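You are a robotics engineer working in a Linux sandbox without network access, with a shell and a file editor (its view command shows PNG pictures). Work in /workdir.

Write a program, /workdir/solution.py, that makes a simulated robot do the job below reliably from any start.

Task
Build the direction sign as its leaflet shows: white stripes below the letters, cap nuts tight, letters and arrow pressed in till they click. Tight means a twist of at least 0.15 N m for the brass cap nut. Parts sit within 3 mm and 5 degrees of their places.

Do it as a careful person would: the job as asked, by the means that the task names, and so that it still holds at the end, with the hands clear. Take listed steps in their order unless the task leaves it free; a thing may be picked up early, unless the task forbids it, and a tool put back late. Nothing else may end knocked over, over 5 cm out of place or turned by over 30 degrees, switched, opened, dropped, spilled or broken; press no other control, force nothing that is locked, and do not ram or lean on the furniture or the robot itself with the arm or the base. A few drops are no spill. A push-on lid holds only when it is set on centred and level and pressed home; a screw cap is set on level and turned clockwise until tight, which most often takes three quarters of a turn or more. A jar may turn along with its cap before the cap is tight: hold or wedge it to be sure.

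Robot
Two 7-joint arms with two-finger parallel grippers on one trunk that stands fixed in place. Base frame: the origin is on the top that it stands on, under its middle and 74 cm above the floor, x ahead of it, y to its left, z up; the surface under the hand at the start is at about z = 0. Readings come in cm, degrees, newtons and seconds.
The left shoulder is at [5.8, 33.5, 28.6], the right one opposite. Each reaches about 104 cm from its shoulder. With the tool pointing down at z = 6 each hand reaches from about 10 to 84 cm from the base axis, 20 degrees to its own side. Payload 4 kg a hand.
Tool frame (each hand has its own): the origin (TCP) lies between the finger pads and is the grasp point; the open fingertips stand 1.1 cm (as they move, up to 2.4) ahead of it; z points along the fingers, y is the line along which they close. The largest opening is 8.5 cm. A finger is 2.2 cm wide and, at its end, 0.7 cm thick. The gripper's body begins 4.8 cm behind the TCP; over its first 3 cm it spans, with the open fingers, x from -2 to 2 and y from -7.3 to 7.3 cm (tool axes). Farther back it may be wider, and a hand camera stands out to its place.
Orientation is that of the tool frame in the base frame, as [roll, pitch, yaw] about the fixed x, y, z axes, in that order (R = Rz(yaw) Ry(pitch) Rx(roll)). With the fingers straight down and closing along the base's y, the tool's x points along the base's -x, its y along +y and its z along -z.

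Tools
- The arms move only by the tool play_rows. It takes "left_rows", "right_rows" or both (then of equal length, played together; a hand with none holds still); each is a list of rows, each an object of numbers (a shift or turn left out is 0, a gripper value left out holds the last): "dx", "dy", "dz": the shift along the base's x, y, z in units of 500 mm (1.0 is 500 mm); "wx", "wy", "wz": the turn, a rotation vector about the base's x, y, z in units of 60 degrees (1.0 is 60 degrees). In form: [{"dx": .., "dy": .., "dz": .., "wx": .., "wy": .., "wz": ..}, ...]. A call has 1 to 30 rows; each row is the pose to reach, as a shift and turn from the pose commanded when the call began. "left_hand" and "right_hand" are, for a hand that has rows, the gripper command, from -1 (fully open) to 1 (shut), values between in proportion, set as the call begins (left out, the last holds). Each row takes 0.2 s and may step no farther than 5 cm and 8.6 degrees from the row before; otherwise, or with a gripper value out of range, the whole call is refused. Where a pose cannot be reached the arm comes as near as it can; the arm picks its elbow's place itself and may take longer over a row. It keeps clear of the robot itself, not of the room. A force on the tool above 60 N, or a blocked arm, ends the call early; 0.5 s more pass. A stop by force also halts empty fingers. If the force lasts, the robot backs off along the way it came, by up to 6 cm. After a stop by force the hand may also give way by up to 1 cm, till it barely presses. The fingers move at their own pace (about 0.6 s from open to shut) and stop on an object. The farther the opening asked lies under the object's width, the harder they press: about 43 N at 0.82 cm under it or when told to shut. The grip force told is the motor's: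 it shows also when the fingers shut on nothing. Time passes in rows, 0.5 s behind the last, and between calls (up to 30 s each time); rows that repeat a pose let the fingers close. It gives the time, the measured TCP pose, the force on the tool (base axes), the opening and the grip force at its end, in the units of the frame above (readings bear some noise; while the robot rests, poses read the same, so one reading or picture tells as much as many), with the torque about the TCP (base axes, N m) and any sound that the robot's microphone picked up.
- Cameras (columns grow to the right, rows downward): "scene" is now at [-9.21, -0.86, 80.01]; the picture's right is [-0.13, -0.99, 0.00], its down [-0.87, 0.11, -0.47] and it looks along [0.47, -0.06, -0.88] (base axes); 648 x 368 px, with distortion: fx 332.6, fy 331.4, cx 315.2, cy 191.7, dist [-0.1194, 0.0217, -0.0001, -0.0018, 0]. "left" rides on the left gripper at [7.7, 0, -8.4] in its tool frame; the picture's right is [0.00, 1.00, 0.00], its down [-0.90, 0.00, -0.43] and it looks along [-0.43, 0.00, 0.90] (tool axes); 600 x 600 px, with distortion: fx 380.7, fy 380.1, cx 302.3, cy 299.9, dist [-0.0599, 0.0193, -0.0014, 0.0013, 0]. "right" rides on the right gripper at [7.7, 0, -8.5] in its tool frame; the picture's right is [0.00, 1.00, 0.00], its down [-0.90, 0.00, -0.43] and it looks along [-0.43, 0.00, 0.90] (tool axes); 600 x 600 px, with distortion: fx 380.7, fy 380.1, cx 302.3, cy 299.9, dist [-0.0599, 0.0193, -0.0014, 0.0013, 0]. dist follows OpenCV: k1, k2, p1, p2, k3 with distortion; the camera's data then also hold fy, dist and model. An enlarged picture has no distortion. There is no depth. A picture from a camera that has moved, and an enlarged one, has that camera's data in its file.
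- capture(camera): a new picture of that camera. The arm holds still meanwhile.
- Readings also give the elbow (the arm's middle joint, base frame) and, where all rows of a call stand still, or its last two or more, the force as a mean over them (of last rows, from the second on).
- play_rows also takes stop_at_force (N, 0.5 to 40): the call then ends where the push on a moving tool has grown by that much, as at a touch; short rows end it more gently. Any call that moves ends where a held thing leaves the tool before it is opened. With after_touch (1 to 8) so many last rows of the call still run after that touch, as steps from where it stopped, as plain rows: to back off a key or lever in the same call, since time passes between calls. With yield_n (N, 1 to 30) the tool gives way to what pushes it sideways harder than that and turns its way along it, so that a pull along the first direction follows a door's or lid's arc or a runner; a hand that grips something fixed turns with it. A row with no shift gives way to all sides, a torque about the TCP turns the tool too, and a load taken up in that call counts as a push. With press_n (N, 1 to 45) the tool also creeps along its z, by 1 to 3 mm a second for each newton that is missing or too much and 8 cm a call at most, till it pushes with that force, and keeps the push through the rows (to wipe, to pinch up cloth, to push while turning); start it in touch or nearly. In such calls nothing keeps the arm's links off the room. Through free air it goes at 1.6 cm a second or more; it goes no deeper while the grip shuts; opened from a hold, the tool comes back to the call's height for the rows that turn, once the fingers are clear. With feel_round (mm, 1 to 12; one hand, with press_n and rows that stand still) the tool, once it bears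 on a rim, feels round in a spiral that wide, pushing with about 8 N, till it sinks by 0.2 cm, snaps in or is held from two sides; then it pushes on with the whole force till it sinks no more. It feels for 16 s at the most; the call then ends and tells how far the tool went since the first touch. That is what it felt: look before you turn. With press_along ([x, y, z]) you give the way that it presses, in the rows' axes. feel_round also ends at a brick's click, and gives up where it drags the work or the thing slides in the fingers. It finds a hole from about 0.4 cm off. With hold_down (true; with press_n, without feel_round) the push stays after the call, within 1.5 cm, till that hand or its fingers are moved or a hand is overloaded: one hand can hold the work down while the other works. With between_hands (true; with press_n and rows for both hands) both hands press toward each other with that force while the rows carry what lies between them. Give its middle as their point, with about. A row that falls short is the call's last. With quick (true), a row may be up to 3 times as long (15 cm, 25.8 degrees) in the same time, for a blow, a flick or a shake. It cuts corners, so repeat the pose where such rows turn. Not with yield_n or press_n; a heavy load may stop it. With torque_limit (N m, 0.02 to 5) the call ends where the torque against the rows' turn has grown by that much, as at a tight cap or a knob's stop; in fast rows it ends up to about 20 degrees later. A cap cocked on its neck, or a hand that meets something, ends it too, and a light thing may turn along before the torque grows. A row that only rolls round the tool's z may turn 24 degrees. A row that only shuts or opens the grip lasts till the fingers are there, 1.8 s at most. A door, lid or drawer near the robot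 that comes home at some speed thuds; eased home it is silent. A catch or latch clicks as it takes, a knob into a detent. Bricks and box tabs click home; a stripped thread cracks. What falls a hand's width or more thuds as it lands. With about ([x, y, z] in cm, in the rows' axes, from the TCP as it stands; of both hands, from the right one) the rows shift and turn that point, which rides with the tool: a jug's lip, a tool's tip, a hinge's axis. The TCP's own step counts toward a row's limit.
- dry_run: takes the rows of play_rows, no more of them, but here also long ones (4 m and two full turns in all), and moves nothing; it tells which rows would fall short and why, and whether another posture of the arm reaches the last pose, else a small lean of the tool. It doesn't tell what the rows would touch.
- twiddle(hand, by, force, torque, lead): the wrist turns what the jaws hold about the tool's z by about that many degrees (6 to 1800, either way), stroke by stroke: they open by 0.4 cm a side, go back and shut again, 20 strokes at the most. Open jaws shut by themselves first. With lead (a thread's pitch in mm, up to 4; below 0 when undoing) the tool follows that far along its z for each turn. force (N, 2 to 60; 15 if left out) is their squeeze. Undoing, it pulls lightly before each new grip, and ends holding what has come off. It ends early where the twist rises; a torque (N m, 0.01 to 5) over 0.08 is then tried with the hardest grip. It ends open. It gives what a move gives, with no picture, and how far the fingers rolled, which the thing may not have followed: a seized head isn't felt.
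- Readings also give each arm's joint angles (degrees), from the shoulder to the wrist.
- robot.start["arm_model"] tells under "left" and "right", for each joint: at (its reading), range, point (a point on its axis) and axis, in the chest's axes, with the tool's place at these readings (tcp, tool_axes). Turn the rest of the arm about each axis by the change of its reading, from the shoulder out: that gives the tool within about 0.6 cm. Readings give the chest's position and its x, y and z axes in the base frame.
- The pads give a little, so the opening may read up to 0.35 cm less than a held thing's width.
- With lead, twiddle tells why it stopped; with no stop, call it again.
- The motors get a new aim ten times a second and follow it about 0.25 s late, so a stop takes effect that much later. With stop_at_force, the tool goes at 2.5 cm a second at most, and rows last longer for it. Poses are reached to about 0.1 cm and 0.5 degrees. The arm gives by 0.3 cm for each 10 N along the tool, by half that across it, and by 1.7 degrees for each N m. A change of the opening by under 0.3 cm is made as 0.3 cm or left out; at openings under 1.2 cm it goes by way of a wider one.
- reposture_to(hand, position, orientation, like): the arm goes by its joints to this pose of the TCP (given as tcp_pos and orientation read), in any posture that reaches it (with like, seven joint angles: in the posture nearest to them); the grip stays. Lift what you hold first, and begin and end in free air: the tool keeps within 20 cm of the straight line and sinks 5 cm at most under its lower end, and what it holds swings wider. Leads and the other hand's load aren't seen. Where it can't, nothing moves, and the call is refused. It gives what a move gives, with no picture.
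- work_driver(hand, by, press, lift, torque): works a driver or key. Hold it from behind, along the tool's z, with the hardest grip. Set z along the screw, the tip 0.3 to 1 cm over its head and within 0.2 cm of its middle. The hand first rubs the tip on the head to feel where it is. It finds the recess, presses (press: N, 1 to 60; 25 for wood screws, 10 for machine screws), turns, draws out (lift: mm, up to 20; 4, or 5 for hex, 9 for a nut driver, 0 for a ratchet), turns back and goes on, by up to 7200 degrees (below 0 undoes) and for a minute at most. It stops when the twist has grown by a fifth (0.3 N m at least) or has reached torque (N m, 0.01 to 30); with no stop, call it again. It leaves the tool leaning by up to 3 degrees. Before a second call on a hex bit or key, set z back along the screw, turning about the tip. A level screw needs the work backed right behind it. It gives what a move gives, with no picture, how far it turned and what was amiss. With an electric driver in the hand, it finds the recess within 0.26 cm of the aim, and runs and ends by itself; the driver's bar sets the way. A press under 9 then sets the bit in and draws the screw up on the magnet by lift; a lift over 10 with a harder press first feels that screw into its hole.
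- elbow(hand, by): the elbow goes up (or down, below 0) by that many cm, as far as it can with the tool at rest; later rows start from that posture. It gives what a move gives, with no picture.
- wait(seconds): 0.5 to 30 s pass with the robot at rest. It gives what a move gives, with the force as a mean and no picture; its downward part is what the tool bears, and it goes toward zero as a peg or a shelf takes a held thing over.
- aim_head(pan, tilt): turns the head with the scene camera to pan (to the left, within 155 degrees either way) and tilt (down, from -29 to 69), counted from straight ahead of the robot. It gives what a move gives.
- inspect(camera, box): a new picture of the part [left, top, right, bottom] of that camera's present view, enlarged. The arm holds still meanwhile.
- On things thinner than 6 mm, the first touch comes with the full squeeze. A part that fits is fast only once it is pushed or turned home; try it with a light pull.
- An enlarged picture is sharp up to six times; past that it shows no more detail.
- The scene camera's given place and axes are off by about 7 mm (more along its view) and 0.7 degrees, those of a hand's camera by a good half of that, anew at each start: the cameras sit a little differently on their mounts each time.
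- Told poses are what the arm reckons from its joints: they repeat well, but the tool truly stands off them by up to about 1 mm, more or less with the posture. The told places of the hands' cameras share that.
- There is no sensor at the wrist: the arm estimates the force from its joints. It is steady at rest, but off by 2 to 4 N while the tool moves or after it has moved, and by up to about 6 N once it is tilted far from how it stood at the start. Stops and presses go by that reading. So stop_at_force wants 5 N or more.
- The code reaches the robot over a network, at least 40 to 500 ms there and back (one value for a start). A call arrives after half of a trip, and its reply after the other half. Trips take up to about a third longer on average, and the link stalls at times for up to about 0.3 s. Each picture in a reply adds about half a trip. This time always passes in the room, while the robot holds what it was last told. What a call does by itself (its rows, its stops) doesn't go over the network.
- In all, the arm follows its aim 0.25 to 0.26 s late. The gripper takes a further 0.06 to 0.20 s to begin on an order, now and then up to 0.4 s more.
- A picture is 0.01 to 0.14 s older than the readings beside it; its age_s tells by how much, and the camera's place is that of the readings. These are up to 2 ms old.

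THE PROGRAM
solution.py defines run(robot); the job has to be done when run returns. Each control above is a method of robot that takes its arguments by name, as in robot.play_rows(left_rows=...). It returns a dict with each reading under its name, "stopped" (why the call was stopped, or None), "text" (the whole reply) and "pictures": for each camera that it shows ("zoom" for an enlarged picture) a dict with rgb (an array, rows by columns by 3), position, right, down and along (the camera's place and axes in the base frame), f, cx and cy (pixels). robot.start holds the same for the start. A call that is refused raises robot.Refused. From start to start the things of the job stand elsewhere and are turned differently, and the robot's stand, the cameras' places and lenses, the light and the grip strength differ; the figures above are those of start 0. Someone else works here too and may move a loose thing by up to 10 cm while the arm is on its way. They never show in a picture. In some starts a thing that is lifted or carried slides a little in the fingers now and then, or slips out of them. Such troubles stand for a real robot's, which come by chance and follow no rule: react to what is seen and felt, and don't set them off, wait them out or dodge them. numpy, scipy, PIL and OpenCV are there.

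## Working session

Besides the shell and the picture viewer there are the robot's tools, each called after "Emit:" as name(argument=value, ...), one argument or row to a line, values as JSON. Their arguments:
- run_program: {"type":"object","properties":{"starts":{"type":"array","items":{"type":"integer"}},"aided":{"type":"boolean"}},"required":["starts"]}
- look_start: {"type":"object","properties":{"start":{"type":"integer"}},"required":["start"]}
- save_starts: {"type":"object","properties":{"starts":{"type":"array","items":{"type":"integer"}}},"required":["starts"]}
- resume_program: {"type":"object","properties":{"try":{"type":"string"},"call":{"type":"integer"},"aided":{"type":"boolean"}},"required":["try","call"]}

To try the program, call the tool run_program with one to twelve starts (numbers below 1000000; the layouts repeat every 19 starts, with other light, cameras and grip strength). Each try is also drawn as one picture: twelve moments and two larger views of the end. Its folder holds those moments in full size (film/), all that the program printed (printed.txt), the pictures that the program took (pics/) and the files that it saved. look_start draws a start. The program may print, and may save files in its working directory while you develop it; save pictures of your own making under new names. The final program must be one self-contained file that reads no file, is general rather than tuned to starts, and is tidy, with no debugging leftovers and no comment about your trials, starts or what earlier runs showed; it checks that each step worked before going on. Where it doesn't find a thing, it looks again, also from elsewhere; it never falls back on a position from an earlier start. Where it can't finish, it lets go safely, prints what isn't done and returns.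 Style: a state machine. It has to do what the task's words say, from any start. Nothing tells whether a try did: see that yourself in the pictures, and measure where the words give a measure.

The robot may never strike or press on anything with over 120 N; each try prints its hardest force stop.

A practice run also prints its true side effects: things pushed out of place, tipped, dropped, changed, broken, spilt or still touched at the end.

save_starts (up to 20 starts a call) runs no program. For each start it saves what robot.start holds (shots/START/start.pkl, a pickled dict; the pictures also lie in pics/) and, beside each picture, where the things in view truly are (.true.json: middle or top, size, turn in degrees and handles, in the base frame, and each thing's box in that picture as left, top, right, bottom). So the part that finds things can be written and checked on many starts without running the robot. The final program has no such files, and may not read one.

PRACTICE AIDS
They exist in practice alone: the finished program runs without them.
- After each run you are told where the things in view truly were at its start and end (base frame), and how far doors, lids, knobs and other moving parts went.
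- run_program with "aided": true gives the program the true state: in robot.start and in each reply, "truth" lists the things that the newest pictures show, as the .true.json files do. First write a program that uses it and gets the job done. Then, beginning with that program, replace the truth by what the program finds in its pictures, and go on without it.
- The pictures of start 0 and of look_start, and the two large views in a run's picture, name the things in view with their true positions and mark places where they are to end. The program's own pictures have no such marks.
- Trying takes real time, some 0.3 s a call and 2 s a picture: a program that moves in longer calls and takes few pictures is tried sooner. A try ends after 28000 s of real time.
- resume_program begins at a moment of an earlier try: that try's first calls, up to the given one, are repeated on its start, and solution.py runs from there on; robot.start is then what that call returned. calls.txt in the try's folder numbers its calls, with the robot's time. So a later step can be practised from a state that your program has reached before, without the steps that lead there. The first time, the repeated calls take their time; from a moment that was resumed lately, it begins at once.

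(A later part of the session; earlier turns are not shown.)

```bash
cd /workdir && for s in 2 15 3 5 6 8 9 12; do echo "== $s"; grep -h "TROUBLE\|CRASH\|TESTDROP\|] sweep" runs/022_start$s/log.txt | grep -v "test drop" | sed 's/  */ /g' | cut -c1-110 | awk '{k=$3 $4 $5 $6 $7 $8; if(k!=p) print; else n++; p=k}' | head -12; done
```

```text
== 2
[540 1030s] TESTDROP I [38.8 -1.4 15. ]
[642 1154s] TESTDROP X [35.4 14.7 11.3]
[760 1342s] TESTDROP W [38.5 6.2 14.1]
[862 1489s] TESTDROP C [27.9 11.3 13.4]
[912 1592s] TESTDROP arrow [28.1 29. 14. ]
== 15
[614 1131s] TESTDROP I [ 36.5 -11.7 13.1]
[718 1309s] TESTDROP X [ 44.1 -11.5 12.9]
[935 1682s] TESTDROP arrow [ 22. -16.1 12.2]
[989 1765s] TROUBLE the left hand fell short of its pose: out of reach [ 29.6 -31.2 7.4] 0.0
== 3
[107 265s] TESTDROP barrel [33.6 34.3 11. ]
[112 273s] sweep [38.5 38.7 1. ] left [35.5 38.7 2.8] [43.1 38.7 2.8] [ 0. 0. -1.]
[122 296s] sweep [45.3 38.6 1. ] left [42.3 38.6 2.8] [49.9 38.6 2.8] [ 0. 0. -1.]
[130 312s] sweep [52. 38.5 1. ] left [52. 41.5 2.8] [52. 33.9 2.8] [ 0. -0. -1.]
[140 341s] sweep [52. 31.7 1. ] left [52. 34.7 2.8] [52. 27.1 2.8] [ 0. -0. -1.]
[150 366s] TROUBLE there is no way to take the barrel to its place [54.9 24.1 15.2] 0.0
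== 5
[103 250s] TESTDROP barrel [24.3 -1.9 11.7]
[108 259s] sweep [32.3 -1. 1. ] left [35.3 -1. 2.8] [27.7 -1. 2.8] [-0. -0. -1.]
[119 294s] TROUBLE there is no way to take the barrel to its place [25. -8. 13.9] 0.0
[199 459s] sweep [25.6 -0.9 1. ] left [22.5 -2.2 2.8] [29.5 0.7 2.8] [-0. 0. -1.]
[212 491s] TROUBLE the barrel can be neither taken nor pushed from where it lies [29.6 6.1 5.4] 2.76
[287 660s] TROUBLE the barrel does not go in [ 40.4 -31.7 6.7] 1.89
[333 754s] TESTDROP green [ 37.7 -37. 14.1]
[339 761s] TROUBLE the green can be neither taken nor pushed from where it lies [ 29.3 -37.4 30.5] 0.0
== 6
[100 227s] TESTDROP barrel [33.2 4.5 10.5]
[327 633s] TESTDROP nut [32. 0.7 12.5]
[662 1357s] TROUBLE the nut can be neither taken nor pushed from where it lies [40.2 -2.6 14.7] 3.04
== 8
[97 236s] TROUBLE the barrel is not where it was [31.5 34.3 6.6] 2.67
[135 320s] TROUBLE the left hand fell short of its pose: stopped in row 3 (left hand): the held thing left the
[195 429s] TROUBLE the right hand fell short of its pose: stopped in row 3 (right hand): the held thing left t
[246 519s] TROUBLE the green is not where it was [ 37.2 -42.7 7.3] 6.64
== 9
[104 210s] TESTDROP barrel [23.6 11.7 12.9]
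[111 231s] sweep [22.7 6.4 1. ] right [19.5 6.4 2.8] [27.1 6.4 2.8] [ 0. 0. -1.]
[237 426s] TESTDROP green [ 37.5 -35.8 13.8]
[249 440s] TROUBLE the fingers missed the green [ 37.6 -35.5 3. ] 0.0
[624 1150s] TESTDROP I [48.3 8.6 14.7]
[707 1283s] TESTDROP X [ 36.2 -10.1 14.9]
[717 1303s] TROUBLE the X is not in its seat [34.3 -5.7 29.1] 0.0
[767 1442s] TROUBLE the right arm was stopped: stopped in row 16 (right hand): the arm was blocked; the comman
[768 1444s] TROUBLE the right hand fell short of its pose: stopped in row 3 (right hand): the arm was blocked;
[1021 2049s] TROUBLE no X was found [ 2. -11.1 22.5] 0.0
[1135 2214s] TESTDROP arrow [32.4 6.7 13.8]
[1143 2238s] sweep [26.4 16.3 3. ] right [25.3 13.8 6.1] [28.2 20.8 6.1] [-0. 0. -1.]
== 12
[232 434s] TESTDROP green [28.6 -7.4 11.5]
[276 496s] TESTDROP blue [ 28.4 -16.7 9.6]
[282 503s] sweep [ 28.1 -16.6 0.9] left [ 33.2 -21.7 2.6] [ 27.8 -16.4 2.6] [-0. -0. -1.]
[333 587s] TESTDROP nut [ 29. -13.6 10.4]
[630 1140s] sweep [ 26.3 -29.8 1.1] left [ 27.5 -32.6 2.8] [ 24.5 -25.5 2.8] [-0. -0. -1.]
[744 1387s] TESTDROP I [45.5 23.6 12.7]
[747 1391s] TROUBLE no camera gets a view of the place [41.9 18.7 13.9] 0.0
[860 1668s] TROUBLE the I is not in its seat [22.5 5.6 17.4] 5.04
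[912 1735s] TROUBLE the I does not go in [30.6 5.2 6.3] 4.2
[988 1846s] TESTDROP E [31.3 37.4 12.3]
[1102 2035s] TROUBLE the T can be neither taken nor pushed from where it lies [17.7 45.8 12.8] 5.04
```

```bash
cd /workdir && ls && wc -l src/* && cat mk.sh && cat dev/L && cat dev/V
```

```text
__pycache__
dev
exp
mk.sh
pics
runs
shots
solution.py
src
start0
view
    77 src/00_debug.py
    97 src/10_geometry.py
   143 src/20_arm.py
   125 src/25_pictures.py
   369 src/30_body.py
   196 src/40_shapes.py
   142 src/45_fitting.py
   155 src/50_bench.py
   262 src/55_grasps.py
    93 src/60_finding.py
   160 src/62_small.py
   228 src/70_eyes.py
   140 src/75_watching.py
   537 src/80_job.py
  2724 total
#!/bin/bash
# ./mk.sh [exp.py]: debug build; ./mk.sh -f: final build without the DEBUG lines
cd /workdir
if [ "$1" = -f ]; then cat src/[1-9]*.py | grep -v '^ *DEBUG' > solution.py
else cat src/[1-9]*.py src/00_debug.py > solution.py; cp solution.py dev/sol.py; for f in "$@"; do cat "$f" >> solution.py; done; fi
python3 -m py_compile solution.py && wc -l solution.py
#!/bin/bash
# L run from to [pattern]
awk -v a=$2 -v b=$3 '{ if (match($0,/^\[[0-9]+/)) c=substr($0,2,RLENGTH-1)+0; else if ($0 ~ /^  +\[/) next; if (c>=a && c<=b) print }' /workdir/runs/$1/log.txt | grep -E "${4:-.}" | sed 's/  */ /g' | cut -c1-${W:-170}
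#!/usr/bin/env python3
# V run name... : montage of debug pictures
import sys,cv2,numpy as np,glob,os
sys.path.insert(0,'/workdir/dev'); from mont import mont
ims,ls=[],[]; run=None
for a in sys.argv[1:]:
    if 'start' in a: run=a; continue
    for f in sorted(glob.glob(f'/workdir/runs/{run}/d{a.zfill(4) if a.isdigit() else a}*.jpg')): ims.append(cv2.imread(f)[:,:,::-1]); ls.append(run[4:]+' '+os.path.basename(f)[1:-4])
mont(ims,'/workdir/view/a.png',cols=int(os.environ.get('C',min(3,len(ims)))),size=int(os.environ.get('S',500)),labels=ls)
```

```bash
cd /workdir && cat src/80_job.py
```

```text
# ---------------------------------------------------------------- the job

ROLL_STEP, PRESS_FORCE, PLATE_PULL = 22.5, 45, 4.7
NUT_GRIP = 0.3 + finger_reach(NUT_WIDTH)       # the TCP's height over a nut's seat while it is turned
MOST_TROUBLES, SPARE_TRIES = 30, 8


def load_spheres(shape, held):
    """Spheres round a held part, in the tool frame."""
    if shape.radius < 4:
        return np.array([(*apply(held, shape.middle), shape.radius)])
    return np.array([(*apply(held, (x, y, 0.3)), 2.0) for x in np.linspace(-12.6, 12.6, 10) for y in (-1.5, 1.5)])


class Job:
    """A state machine: each state is a method that returns the next one, or raises Trouble."""

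    def __init__(self, robot):
        self.body, self.bench = Body(robot), Bench()
        self.eyes = Eyes(self.body, self.bench)
        self.watcher = Watcher(self.eyes)
        self.hand = HANDS[0]
        self.ready = False
        self.troubles, self.last_trouble, self.surveyed_at = 0, None, 0
        self.tries = dict.fromkeys(ORDER, 0)
        self.faults, self.reviewed = [], set()
        self.begin(None)

    def begin(self, part):
        """Forgets all about the last part."""
        self.part = part
        self.transfer = self.first_view = self.axis = None
        self.seat = None            # where the part is going, relative to the plate
        self.held = None            # its pose in the tool frame while the fingers have it
        self.placed = False         # it has been let go at its seat
        self.fast = False           # it has been turned tight or pressed home
        self.misses = self.efforts = self.to_turn = self.body.clicks = 0

    def run(self, state):
        while state:
            DEBUG_STEP(self, state)
            try:
                state = state()
            except Exception as trouble:
                DEBUG; isinstance(trouble, Trouble) or DEBUG("CRASH", __import__("traceback").format_exc())
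                DEBUG("TROUBLE", trouble, self.body.tool(self.hand)[:3, 3].round(1), self.body.opening(self.hand))
                self.last_trouble = str(trouble)
                self.troubles += 1
                if self.troubles > MOST_TROUBLES + 4:
                    break
                state = self.recover
        self.report()

    def report(self):
        faults = self.faults + [f"{len(self.bench.free_seats(kind))} {kind} not built in" for kind in self.bench.to_do()]
        print(f"Not done: {'; '.join(faults)}. The last trouble: {self.last_trouble}." if faults else "The sign is built.")
        DEBUG; print("troubles", self.troubles)

    def tool_for(self, height):
        """The tool pose at which the held part is so far above its goal."""
        return shift(z=height) @ self.transfer.goal @ inverse(self.held)

    def height(self):
        return (self.body.tool(self.hand) - self.tool_for(0))[2, 3]

    def planner(self):
        return Planner(self.body, self.bench, self.part, self.eyes.grid[self.eyes.unseen])

    def plan(self):
        """Works out how to take the part; returns the state to go on with."""
        kind, plate = self.part.kind, self.bench.plate.frame
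        self.transfer, final = self.planner().plan([plate @ seat for seat in self.bench.free_seats(kind)], kind == "nut", 0.57 * (kind == "I"))
        if self.transfer is None:
            return self.sweep
        self.hand = self.transfer.hand
        self.seat = min(self.bench.free_seats(kind), key=lambda seat: distance(plate @ seat, self.transfer.goal)) if final else None
        DEBUG("plan", kind, self.part.middle.round(1), self.hand, "final" if final else "by way of", self.transfer.goal[:3, 3].round(1), round(angle_between(self.transfer.goal[:3, 2], UP)), "cost", round(self.transfer.cost, 1), "grasp", self.transfer.grasp.width, self.transfer.grasp.angle, round(self.transfer.grasp.offset, 2), self.transfer.grasp.depth, round(self.transfer.grasp.quality, 2))
        return self.take

    # ---- finding and taking a part

    def set_up(self):
        self.eyes.set_up()
        self.ready = True
        return self.make_room

    def nut_postures(self, seat):
        """The ways in which a hand can stand round a nut in a seat and turn it, with their costs."""
        ways = []
        for hand, yaw in itertools.product(HANDS, range(0, 360, 30)):
            tool = pointing_down(seat[:3, 3] + NUT_GRIP * UP, yaw)
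            rolled = [tool @ spin(z=angle) for angle in range(0, FIRST_STROKE + 1, 27)]
            _, cost = self.body.reach(hand, [shift(z=HOVER) @ tool] + rolled, opening=NUT_WIDTH + FINGER_PLAY)
            ways += [(cost, hand, tool)] * math.isfinite(cost)
        return ways

    def make_room(self):
        """If the plate lies too close to the robot for all nuts to be turned, pulls it off a little by a stud."""
        body, plate = self.body, self.bench.plate

        def room(frame):
            return min(3, *(len(self.nut_postures(frame @ seat)) for seat in seats("nut")))

        before, options = room(plate.frame), []
        for stud in STUDS if before < 3 else ():
            moved = plate.frame @ shift(*PLATE_PULL * unit(stud))
            pushed = [part for part in self.bench.fixtures + self.bench.loose
                      if plate.shape.gap(apply(inverse(moved) @ part.frame, part.shape.edges[:, :3])).min() < 0.3]
            gain = room(moved) - before - sum(0.6 if part in self.bench.loose else 3 for part in pushed)
            for hand, yaw in itertools.product(HANDS, range(0, 360, 45)) if gain > 0 else ():
                tool = pointing_down(apply(plate.frame, (*stud, STUD_TOP - 1.5 + finger_reach(0))), yaw)
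                poses = [shift(z=HOVER) @ tool, tool, moved @ inverse(plate.frame) @ tool]
                options.append((body.reach(hand, poses, opening=3)[1] - 5 * gain, hand, poses))
        cost, hand, poses = min(options, key=lambda option: option[0], default=(math.inf, None, None))
        DEBUG("room", before, cost, hand, poses and (poses[2] - poses[1])[:3, 3])
        if math.isfinite(cost):
            self.hand = hand
            body.travel(hand, poses[0], poses[1:], 3)
            if body.line(hand, poses[1], step=0.5, stop_at_force=10) or abs(body.grip(hand, 0, 1) - 0.5) > 0.3:
                raise Trouble("the fingers missed the plate's stud")
            for _ in range(2):
                body.line(hand, shift(*(poses[2] - body.tool(hand))[:2, 3]) @ body.aims[hand], step=0.4, stop_at_force=30)
            body.grip(hand, 3)
            self.let_go()
            self.eyes.survey()
        return self.choose

    def choose(self):
        """Picks the next part in the leaflet's order. A letter that cannot be done is left out."""
        self.begin(None)
        if self.troubles > MOST_TROUBLES:
            return self.finish
        tired = [kind for kind in self.bench.to_do() if self.tries[kind] > SPARE_TRIES + 2 * KIT.get(kind, 1)]
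        kind = next((kind for kind in self.bench.to_do() if not (kind in LETTERS and kind in tired)), None)
        if kind is None or kind in tired:
            return self.review
        self.tries[kind] += 1
        if self.troubles >= self.surveyed_at + 3:
            self.surveyed_at = self.troubles
            self.eyes.survey()
        parts = self.eyes.hunt(kind)
        if not parts:
            self.tries[kind] += SPARE_TRIES
            raise Trouble(f"no {kind} was found")
        here = self.body.tool(self.hand)[:3, 3]
        self.begin(min(parts, key=lambda part: (part.failures, part.worth < 0.4, np.linalg.norm(part.middle - here))))
        with contextlib.suppress(Trouble):
            self.plan()
        return self.look

    def look(self):
        """Finds the part anew from above and plans its way from where it really lies."""
        yaw = yaw_of(self.transfer.start @ self.transfer.grasp.tool if self.transfer else self.body.tool(self.hand))
        self.part, self.first_view = self.watcher.find_again(self.part, self.hand, yaw)
        if self.part is None:
            return self.choose
        self.seat = self.bench.seat_of(self.part)
        if self.seat is not None:
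            self.bench.loose.remove(self.part)
            self.placed = True
            return self.check
        return self.plan()

    def sweep(self):
        """Pushes a part that cannot be taken as it lies to where there is more room."""
        body, (self.hand, path) = self.body, self.planner().sweep()
        DEBUG("sweep", self.part.middle.round(1), self.hand, path[1][:3, 3].round(1), path[-1][:3, 3].round(1), path[1][:3, 2].round(2))
        body.travel(self.hand, path[0], path[1:], 0)
        if body.line(self.hand, path[1], step=0.5, stop_at_force=10):
            raise Trouble("the fingers touched something")
        body.line(self.hand, path[-1], step=0.5, stop_at_force=12)
        self.part.frame = pose((body.tool(self.hand) - path[1])[:3, 3]) @ self.part.frame
        body.move(self.hand, pose(0.1 * (path[1] - path[-1])[:3, 3]) @ body.tool(self.hand))
        self.let_go()
        return self.choose

    def take(self):
        body, hand, part, grasp = self.body, self.hand, self.part, self.transfer.grasp
        tool = self.transfer.start @ grasp.tool
        body.travel(hand, tool @ shift(z=-HOVER), [tool], grasp.width + FINGER_PLAY)
        frame = self.watcher.refine(hand, part, self.transfer.start, self.first_view)
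        if frame is None:
            raise Trouble(f"the {part.kind} is not where it was")
        change = twist_between(self.transfer.start, frame)
        part.frame = self.transfer.start = frame
        depth = grasp.pinch.depths(frame, grasp.angle, lambda points: self.bench.gap(points, part))[grasp.offset]
        if np.linalg.norm(change[:3]) > 0.6 or np.linalg.norm(change[3:]) > 5 or depth < grasp.depth - 0.16:
            self.misses += 1
            if self.misses > 3:
                raise Trouble(f"the pictures do not agree on how the {part.kind} lies")
            return self.plan()
        self.misses = 0
        grasp = self.transfer.grasp = Grasp(grasp.pinch, grasp.angle, grasp.offset, min(depth, grasp.depth), grasp.flipped)
        tool = frame @ grasp.tool
        body.move(hand, tool @ shift(z=-HOVER), tool @ shift(z=-2.2), step=2)
        if body.line(hand, tool, step=0.5, stop_at_force=10):
            raise Trouble("the fingers touched something")
        body.grip(hand, 0, 1)
        DEBUG("gripped", body.opening(hand), body.reading[hand + "_finger_force"], body.force(hand), twist_between(tool, body.tool(hand)).round(3))
        if not self.holding():
            raise Trouble(f"the fingers missed the {part.kind}")
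        self.bench.loose.remove(part)
        self.hold(inverse(grasp.tool))
        body.rise(hand)
        return self.put_down if self.seat is None else self.aim

    def hold(self, held):
        self.held = held
        self.body.arms[self.hand].load = np.zeros((0, 4)) if held is None else load_spheres(self.part.shape, held)

    def holding(self):
        return abs(self.body.opening(self.hand) - self.transfer.grasp.width + 0.1) < 0.4

    def check_held(self):
        """Finds how the part lies in the fingers; returns the picture."""
        body, hand, part = self.body, self.hand, self.part
        picture = body.view_of(hand, apply(body.tool(hand) @ self.held, part.shape.middle), part.shape.radius + 1.5)
        held = self.watcher.in_hand(hand, part, self.held, picture) if self.holding() else None
        if held is None:
            raise Trouble(f"the {part.kind} is not in the fingers as it should be")
        self.hold(held)
        return self.with_load(picture)

    def with_load(self, picture):
        picture.cover.append((self.part.shape, self.body.tool(self.hand) @ self.held))
        return picture

    def let_go(self):
        """Opens the fingers if they grip something, and backs off along them."""
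        body, hand = self.body, self.hand
        if body.reading[hand + "_finger_force"] > 8 and body.opening(hand) > 0.1:
            body.grip(hand, body.opening(hand) + FINGER_PLAY, 2)
        self.hold(None)
        body.line(hand, body.tool(hand) @ shift(z=-HOVER), step=1.5)

    def set_down(self, tool):
        """Lowers the part to a tool pose, or till it touches, and leaves it there."""
        self.body.line(self.hand, tool, step=0.3, stop_at_force=8)
        self.part.frame = self.body.tool(self.hand) @ self.held
        self.bench.loose.append(self.part)
        self.let_go()
        return self.choose

    def put_down(self):
        """Puts the part on the table, from where it can be taken in a better way."""
        self.body.travel(self.hand, self.tool_for(3), [self.tool_for(0)])
        self.check_held()
        self.body.move(self.hand, self.tool_for(2))
        return self.set_down(self.tool_for(0))

    # ---- building it in

    def stations(self):
        """Poses near the goal from which the camera sees the sign past the held part: for a slat, one for each end."""
        body, hand, plate = self.body, self.hand, self.bench.plate.frame
        over = self.tool_for(entry_depth(self.part.kind))
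        if self.part.kind not in ROW_ACROSS:
            return [shift(z=8 if body.reach(hand, [shift(z=8) @ over, over])[0] is not None else 3) @ over]
        sign, options = self.bench.whole_sign(), []
        for x, y in itertools.product((-14, -8, 0, 8, 14), (-10, 10)):
            tool = shift(z=10) @ over @ shift(x, y)
            posture, _ = body.reach(hand, [tool, over], TRAVEL_FLOOR)
            if posture is not None:
                view = body.foreseen(hand, tool, posture)
                points = sign.edges_seen_from(apply(inverse(plate), view.eye))[0]
                points = points[view.shows(apply(plate, points), [(self.part.shape, tool @ self.held)], 0.3)]
                options.append(([np.sum(np.linalg.norm(points - apply(self.seat, (along, 0, 0)), axis=1) < 4) * view.scale(
                    apply(plate @ self.seat, (along, 0, 0))) for along in (-STUD_ALONG, STUD_ALONG)], tool))
        return [max(options, key=lambda option: option[0][end], default=(0, shift(z=3) @ over))[1] for end in (0, 1)]

    def aim(self):
        """Finds the held part and its seat in the same pictures."""
        body, hand, kind = self.body, self.hand, self.part.kind
        pictures = []
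        for station in self.stations():
            body.travel(hand, station, [self.tool_for(entry_depth(kind) + 2), self.tool_for(0)])
            self.check_held()
            pictures.append(self.with_load(body.picture(hand)))
        if not self.watcher.locate_sign(pictures, (0.6, 0.4) + COARSE_TO_FINE):
            return self.follow_sign
        self.set_goal(self.bench.plate.frame @ self.seat)
        body.move(hand, self.tool_for(entry_depth(kind) + 2))
        body.rest(hand)
        close = self.check_held()
        pictures.append(self.with_load(body.picture(hand)))
        if not self.watcher.locate_sign(pictures, COARSE_TO_FINE[2:]):
            return self.follow_sign
        self.set_goal(self.watcher.locate_seat(kind, self.seat, [pictures[-1], close]))
        return self.insert

    def set_goal(self, seat):
        """Of the ways in which the part fits its seat, it keeps the one that was planned."""
        self.transfer.goal = min(equivalents(self.part.kind, seat), key=lambda frame: np.linalg.norm(twist_between(frame, self.transfer.goal)[3:]))

    def follow_sign(self):
        """The sign is not where it was: finds it again from the head."""
        self.misses += 1
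        self.eyes.find_plate()
        if self.misses > 2:
            raise Trouble("the sign does not look as it should")
        self.set_goal(self.bench.plate.frame @ self.seat)
        return self.aim

    def insert(self):
        body, hand, kind = self.body, self.hand, self.part.kind
        above = self.tool_for(entry_depth(kind) + 0.4)
        body.move(hand, above, step=1)
        body.trim(hand, above)
        DEBUG("over the seat", twist_between(above, body.tool(hand)).round(3), body.force(hand))
        stopped = body.line(hand, self.tool_for(release_height(kind)), step=0.2, stop_at_force=10)
        DEBUG("inserted", kind, "height", round(self.height(), 3), bool(stopped), body.force(hand), twist_between(self.tool_for(self.height()), body.tool(hand)).round(3))
        if stopped and not self.gone_in() and kind != "nut":
            self.feel()
        if self.gone_in():
            return self.start_thread if kind == "nut" else self.release
        self.misses += 1
        if self.misses > 3:
            raise Trouble(f"the {kind} does not go in")
        return self.aim

    def gone_in(self):
        kind = self.part.kind
        if not self.holding():
            raise Trouble(f"the {kind} has left the fingers")
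        return self.height() < (entry_depth(kind) + 0.15 if kind == "nut" else 1.5 if kind == "barrel" else release_height(kind) + 0.25)

    def feel(self):
        """Feels round for the holes with a light push, and goes on into them."""
        body, hand, kind = self.body, self.hand, self.part.kind
        body.play(hand, [body.aims[hand]] * 2, press_n=9, feel_round=3, press_along=[0, 0, -1])
        DEBUG("felt", round(self.height(), 3), body.force(hand), twist_between(self.tool_for(self.height()), body.tool(hand)).round(3))
        if release_height(kind) + 0.1 < self.height() < entry_depth(kind) - 0.2:
            body.line(hand, shift(z=release_height(kind) - self.height()) @ body.tool(hand), step=0.2, stop_at_force=10)

    def release(self):
        self.placed = True
        self.let_go()
        return self.check

    def check(self):
        """Looks whether the part is in its seat, and has it made fast if it still has to be."""
        kind, seat = self.part.kind, self.bench.plate.frame @ self.seat
        near = distance(self.body.tool(self.hand), seat) < 12
        height = self.watcher.seated(self.hand, kind, self.seat) if near else None
        if height is None:
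            self.hand, _ = self.watcher.find_sign(self.hand)
            seat = self.bench.plate.frame @ self.seat
            self.hand = self.watcher.view_from_above(seat[:3, 3], 20, self.hand, yaw_of(self.body.tool(self.hand)))
            height = self.watcher.seated(self.hand, kind, self.seat)
        if height is None:
            self.part.frame, self.placed = seat, False
            self.watcher.find_again(self.part, self.hand, yaw_of(self.body.tool(self.hand)))
            raise Trouble(f"the {kind} is not in its seat")
        if kind in LETTERS:
            self.fast = self.efforts > 0 and height < 0.1 and (self.body.clicks > 0 or self.efforts > 2)
        if (kind in LETTERS or kind == "nut") and not self.fast:
            self.efforts += 1
            if self.efforts <= 3:
                return self.press if kind in LETTERS else self.return_to_nut
            if not (kind in LETTERS and self.body.clicks):
                self.faults.append(f"the {kind} is in place but not fast")
        self.bench.built.append(Part(kind, self.seat))
        return self.choose

    # ---- nuts

    def start_thread(self):
        """Turns the nut on its stud with a light push, until it can be let go."""
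        body, hand = self.body, self.hand
        tool = body.tool(hand)
        about = pose(apply(tool, self.held[:3, 3]))
        self.placed = True
        self.hold(None)
        if body.line(hand, *(shift(z=-0.15) @ about @ spin(z=-angle) @ inverse(about) @ tool for angle in np.linspace(0, FIRST_STROKE, 18))):
            raise Trouble("the hand was stopped at the nut")
        self.axis, self.to_turn = about[:3, 3], 360 * NUT_TURNS - FIRST_STROKE
        return self.tighten

    def return_to_nut(self):
        """Brings a hand back round a nut that is on its stud."""
        body, ways = self.body, self.nut_postures(self.bench.plate.frame @ self.seat)
        if not ways:
            raise Trouble("no hand gets round the nut")
        _, self.hand, tool = min(ways, key=lambda way: way[0] + 4 * (self.efforts % 2 == (way[1] != self.hand)))
        body.travel(self.hand, shift(z=HOVER) @ tool, [tool], NUT_WIDTH + FINGER_PLAY)
        height = self.watcher.seated(self.hand, "nut", self.seat)
        self.axis = apply(self.bench.plate.frame, self.seat[:3, 3])
        if height is None or body.line(self.hand, self.at_nut(yaw_of(tool)), step=0.5, stop_at_force=10):
            raise Trouble("the fingers do not get round the nut")
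        self.to_turn = 360 * max(height / NUT_PITCH, 1)
        return self.tighten

    def at_nut(self, yaw):
        """The tool pose for turning the nut."""
        return pointing_down((*self.axis[:2], (self.bench.plate.frame @ self.seat)[2, 3] + NUT_GRIP), yaw)

    def roll_room(self, tool, way):
        """The angles through which the hand can roll from a pose where it stands, one for each row."""
        arm = self.body.arms[self.hand]
        posture, angles = self.body.posture(self.hand), []
        least = min(4, arm.limit_room(posture) - 0.5)
        for angle in way * ROLL_STEP * np.arange(1, 12):
            wrist = max(abs(posture[6]), 130)
            (posture,), (reached,) = arm.settle(posture, tool @ spin(z=angle))
            if (not reached or arm.limit_room(posture) < least or abs(posture[6]) > wrist
                    or self.body.clearance(self.hand, posture, None, False)[0] < 0.3):
                break
            angles.append(angle)
        return angles

    def roll(self, way, most=360):
        """Rolls the hand about the nut's axis, clockwise with the thread's lead or back; returns by how much."""
        body, hand = self.body, self.hand
        tool = self.at_nut(yaw_of(body.aims[hand]))
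        angles = self.roll_room(tool, way)[:math.ceil(most / ROLL_STEP)]
        rolled = [tool @ spin(z=angle) @ shift(z=max(angle, 0) / 360 * NUT_PITCH) for angle in angles]
        if body.play(hand, subdivide(body.aims[hand], [tool]) + rolled):
            raise Trouble("the hand was stopped at the nut")
        DEBUG("roll", way * len(angles) * ROLL_STEP, body.posture(hand).round(), (body.tool(hand) - tool)[:3, 3].round(2), body.force(hand), body.reading[hand + "_ft_torque"][2], level=2)
        return len(angles) * ROLL_STEP

    def tighten(self):
        """Turns the nut with the hardest grip until a further full turn no longer lowers it."""
        body, hand = self.body, self.hand
        wanted, before = self.to_turn, math.inf
        body.grip(hand, NUT_WIDTH + FINGER_PLAY, 1)
        self.roll(-1)
        for _ in range(6):
            while wanted > 0:
                if abs(body.grip(hand, 0, 1) - NUT_WIDTH) > 0.4:
                    raise Trouble("the nut is not between the fingers")
                turned = self.roll(1, max(wanted, 2 * ROLL_STEP))
                if turned < 2 * ROLL_STEP:
                    raise Trouble("there is no room to turn the nut")
                wanted -= turned
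                body.grip(hand, NUT_WIDTH + FINGER_PLAY, 1)
                self.roll(-1)
            height = self.watcher.seated(hand, "nut", self.seat)
            if height is None:
                raise Trouble("the nut is not on its stud")
            if before - height < NUT_PITCH / 2 and height < 0.25:
                self.fast = True
                return self.release
            wanted, before = 360, height
        raise Trouble("the nut does not come tight")

    # ---- letters

    def press(self):
        """Presses a letter home with the shut fingertips, between its pins."""
        body, pins = self.body, np.array(LETTERS[self.part.kind][2])
        frame = self.bench.plate.frame @ self.seat
        top = apply(frame, (*pins.mean(axis=0), LETTER_THICKNESS)) + finger_reach(0) * UP
        line = heading(frame) + math.degrees(math.atan2(*(pins[1] - pins[0])[::-1]))
        solid = self.part.shape.prisms[0].across(pins.mean(axis=0)) < 0.1       # else the fingertips have to span the hollow
        yaws = [yaw_of(body.tool(self.hand))] * bool(solid) + [line, line + 180]
        options = []
        for hand, yaw in itertools.product(HANDS, yaws):
            tool = pointing_down(top, yaw)
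            _, cost = body.reach(hand, [shift(z=2) @ tool, shift(z=-2) @ tool], opening=0)
            away = np.linalg.norm(twist_between(body.tool(hand), tool)[3:]) / 60 + 3 * (hand != self.hand)
            options.append((cost + away, hand, tool))
        _, hand, tool = min(options, key=lambda option: option[0])
        self.hand = hand
        body.travel(hand, shift(z=2) @ tool, [tool], 0)
        body.trim(hand, shift(z=2) @ tool, 0.1)
        body.line(hand, tool, step=0.3, stop_at_force=8)
        DEBUG("touch", (body.tool(hand) - tool)[:3, 3].round(3), body.force(hand))
        if (body.tool(hand) - tool)[2, 3] > 0.6:
            raise Trouble("something lies over the letter")
        body.play(hand, [body.aims[hand]] * 12, press_n=PRESS_FORCE)
        if not body.clicks and self.efforts > 1:
            body.line(hand, shift(z=-0.3) @ body.aims[hand], step=0.05)
        DEBUG("pressed", (body.tool(hand) - tool)[:3, 3].round(3), body.force(hand), body.clicks)
        body.move(hand, shift(z=1) @ tool, step=1)
        body.move(hand, shift(z=HOVER - 1) @ tool, opening=5)
        return self.check

    # ---- when a step has not worked, and the end

    def recover(self):
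        """Gets the hand clear, and goes on from what is known."""
        body, hand, part = self.body, self.hand, self.part
        if self.held is not None:
            body.grip(hand, 0, 2)
            if self.holding():
                return self.put_back
            self.hold(None)
            part.frame = shift(*body.tool(hand)[:2, 3])
            self.placed = self.seat is not None and distance(part.frame, self.bench.plate.frame @ self.seat) < 6
            body.rise(hand)
            if not self.placed:
                self.watcher.find_again(part, hand, yaw_of(body.tool(hand)))
        elif body.raised(hand, body.tool(hand))[2, 3] > body.tool(hand)[2, 3] + 0.1:
            self.let_go()
        if self.troubles > MOST_TROUBLES:
            return self.finish
        if part is not None:
            part.failures += 1
        return self.check if self.placed else self.choose if self.ready else self.set_up

    def put_back(self):
        """Returns the part to where it was taken from; if that has failed, sets it down on the spot."""
        self.efforts += 1
        self.part.failures += 1
        if self.efforts > 2:
            return self.set_down(shift(z=-apply(self.body.tool(self.hand) @ self.held, self.part.shape.corners)[:, 2].min()) @ self.body.tool(self.hand))
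        tool = self.transfer.start @ self.transfer.grasp.tool
        self.body.travel(self.hand, self.body.raised(self.hand, tool), [tool])
        return self.set_down(tool)

    def review(self):
        """Looks over the whole sign; a nut or letter that does not show in its place is checked from close by."""
        if self.bench.built:
            self.hand, picture = self.watcher.find_sign(self.hand)
            for part in self.bench.built:
                key = part.frame.tobytes()
                if part.kind in (*LETTERS, "nut") and key not in self.reviewed and not self.watcher.shows_built(picture, part):
                    self.reviewed.add(key)
                    self.bench.built.remove(part)
                    self.begin(part)
                    self.seat, self.placed, self.fast, self.efforts, self.body.clicks = part.frame, True, True, 1, 1
                    return self.check
        return self.finish

    def finish(self):
        for hand in HANDS:
            self.body.park(hand)
        return None


def run(robot):
    DEBUG; robot = DebugRobot(robot)
    DEBUG; return DEBUG_RUN(robot, None if DEBUG_RESUME else Job(robot))
    job = Job(robot)
    job.run(job.set_up)
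```

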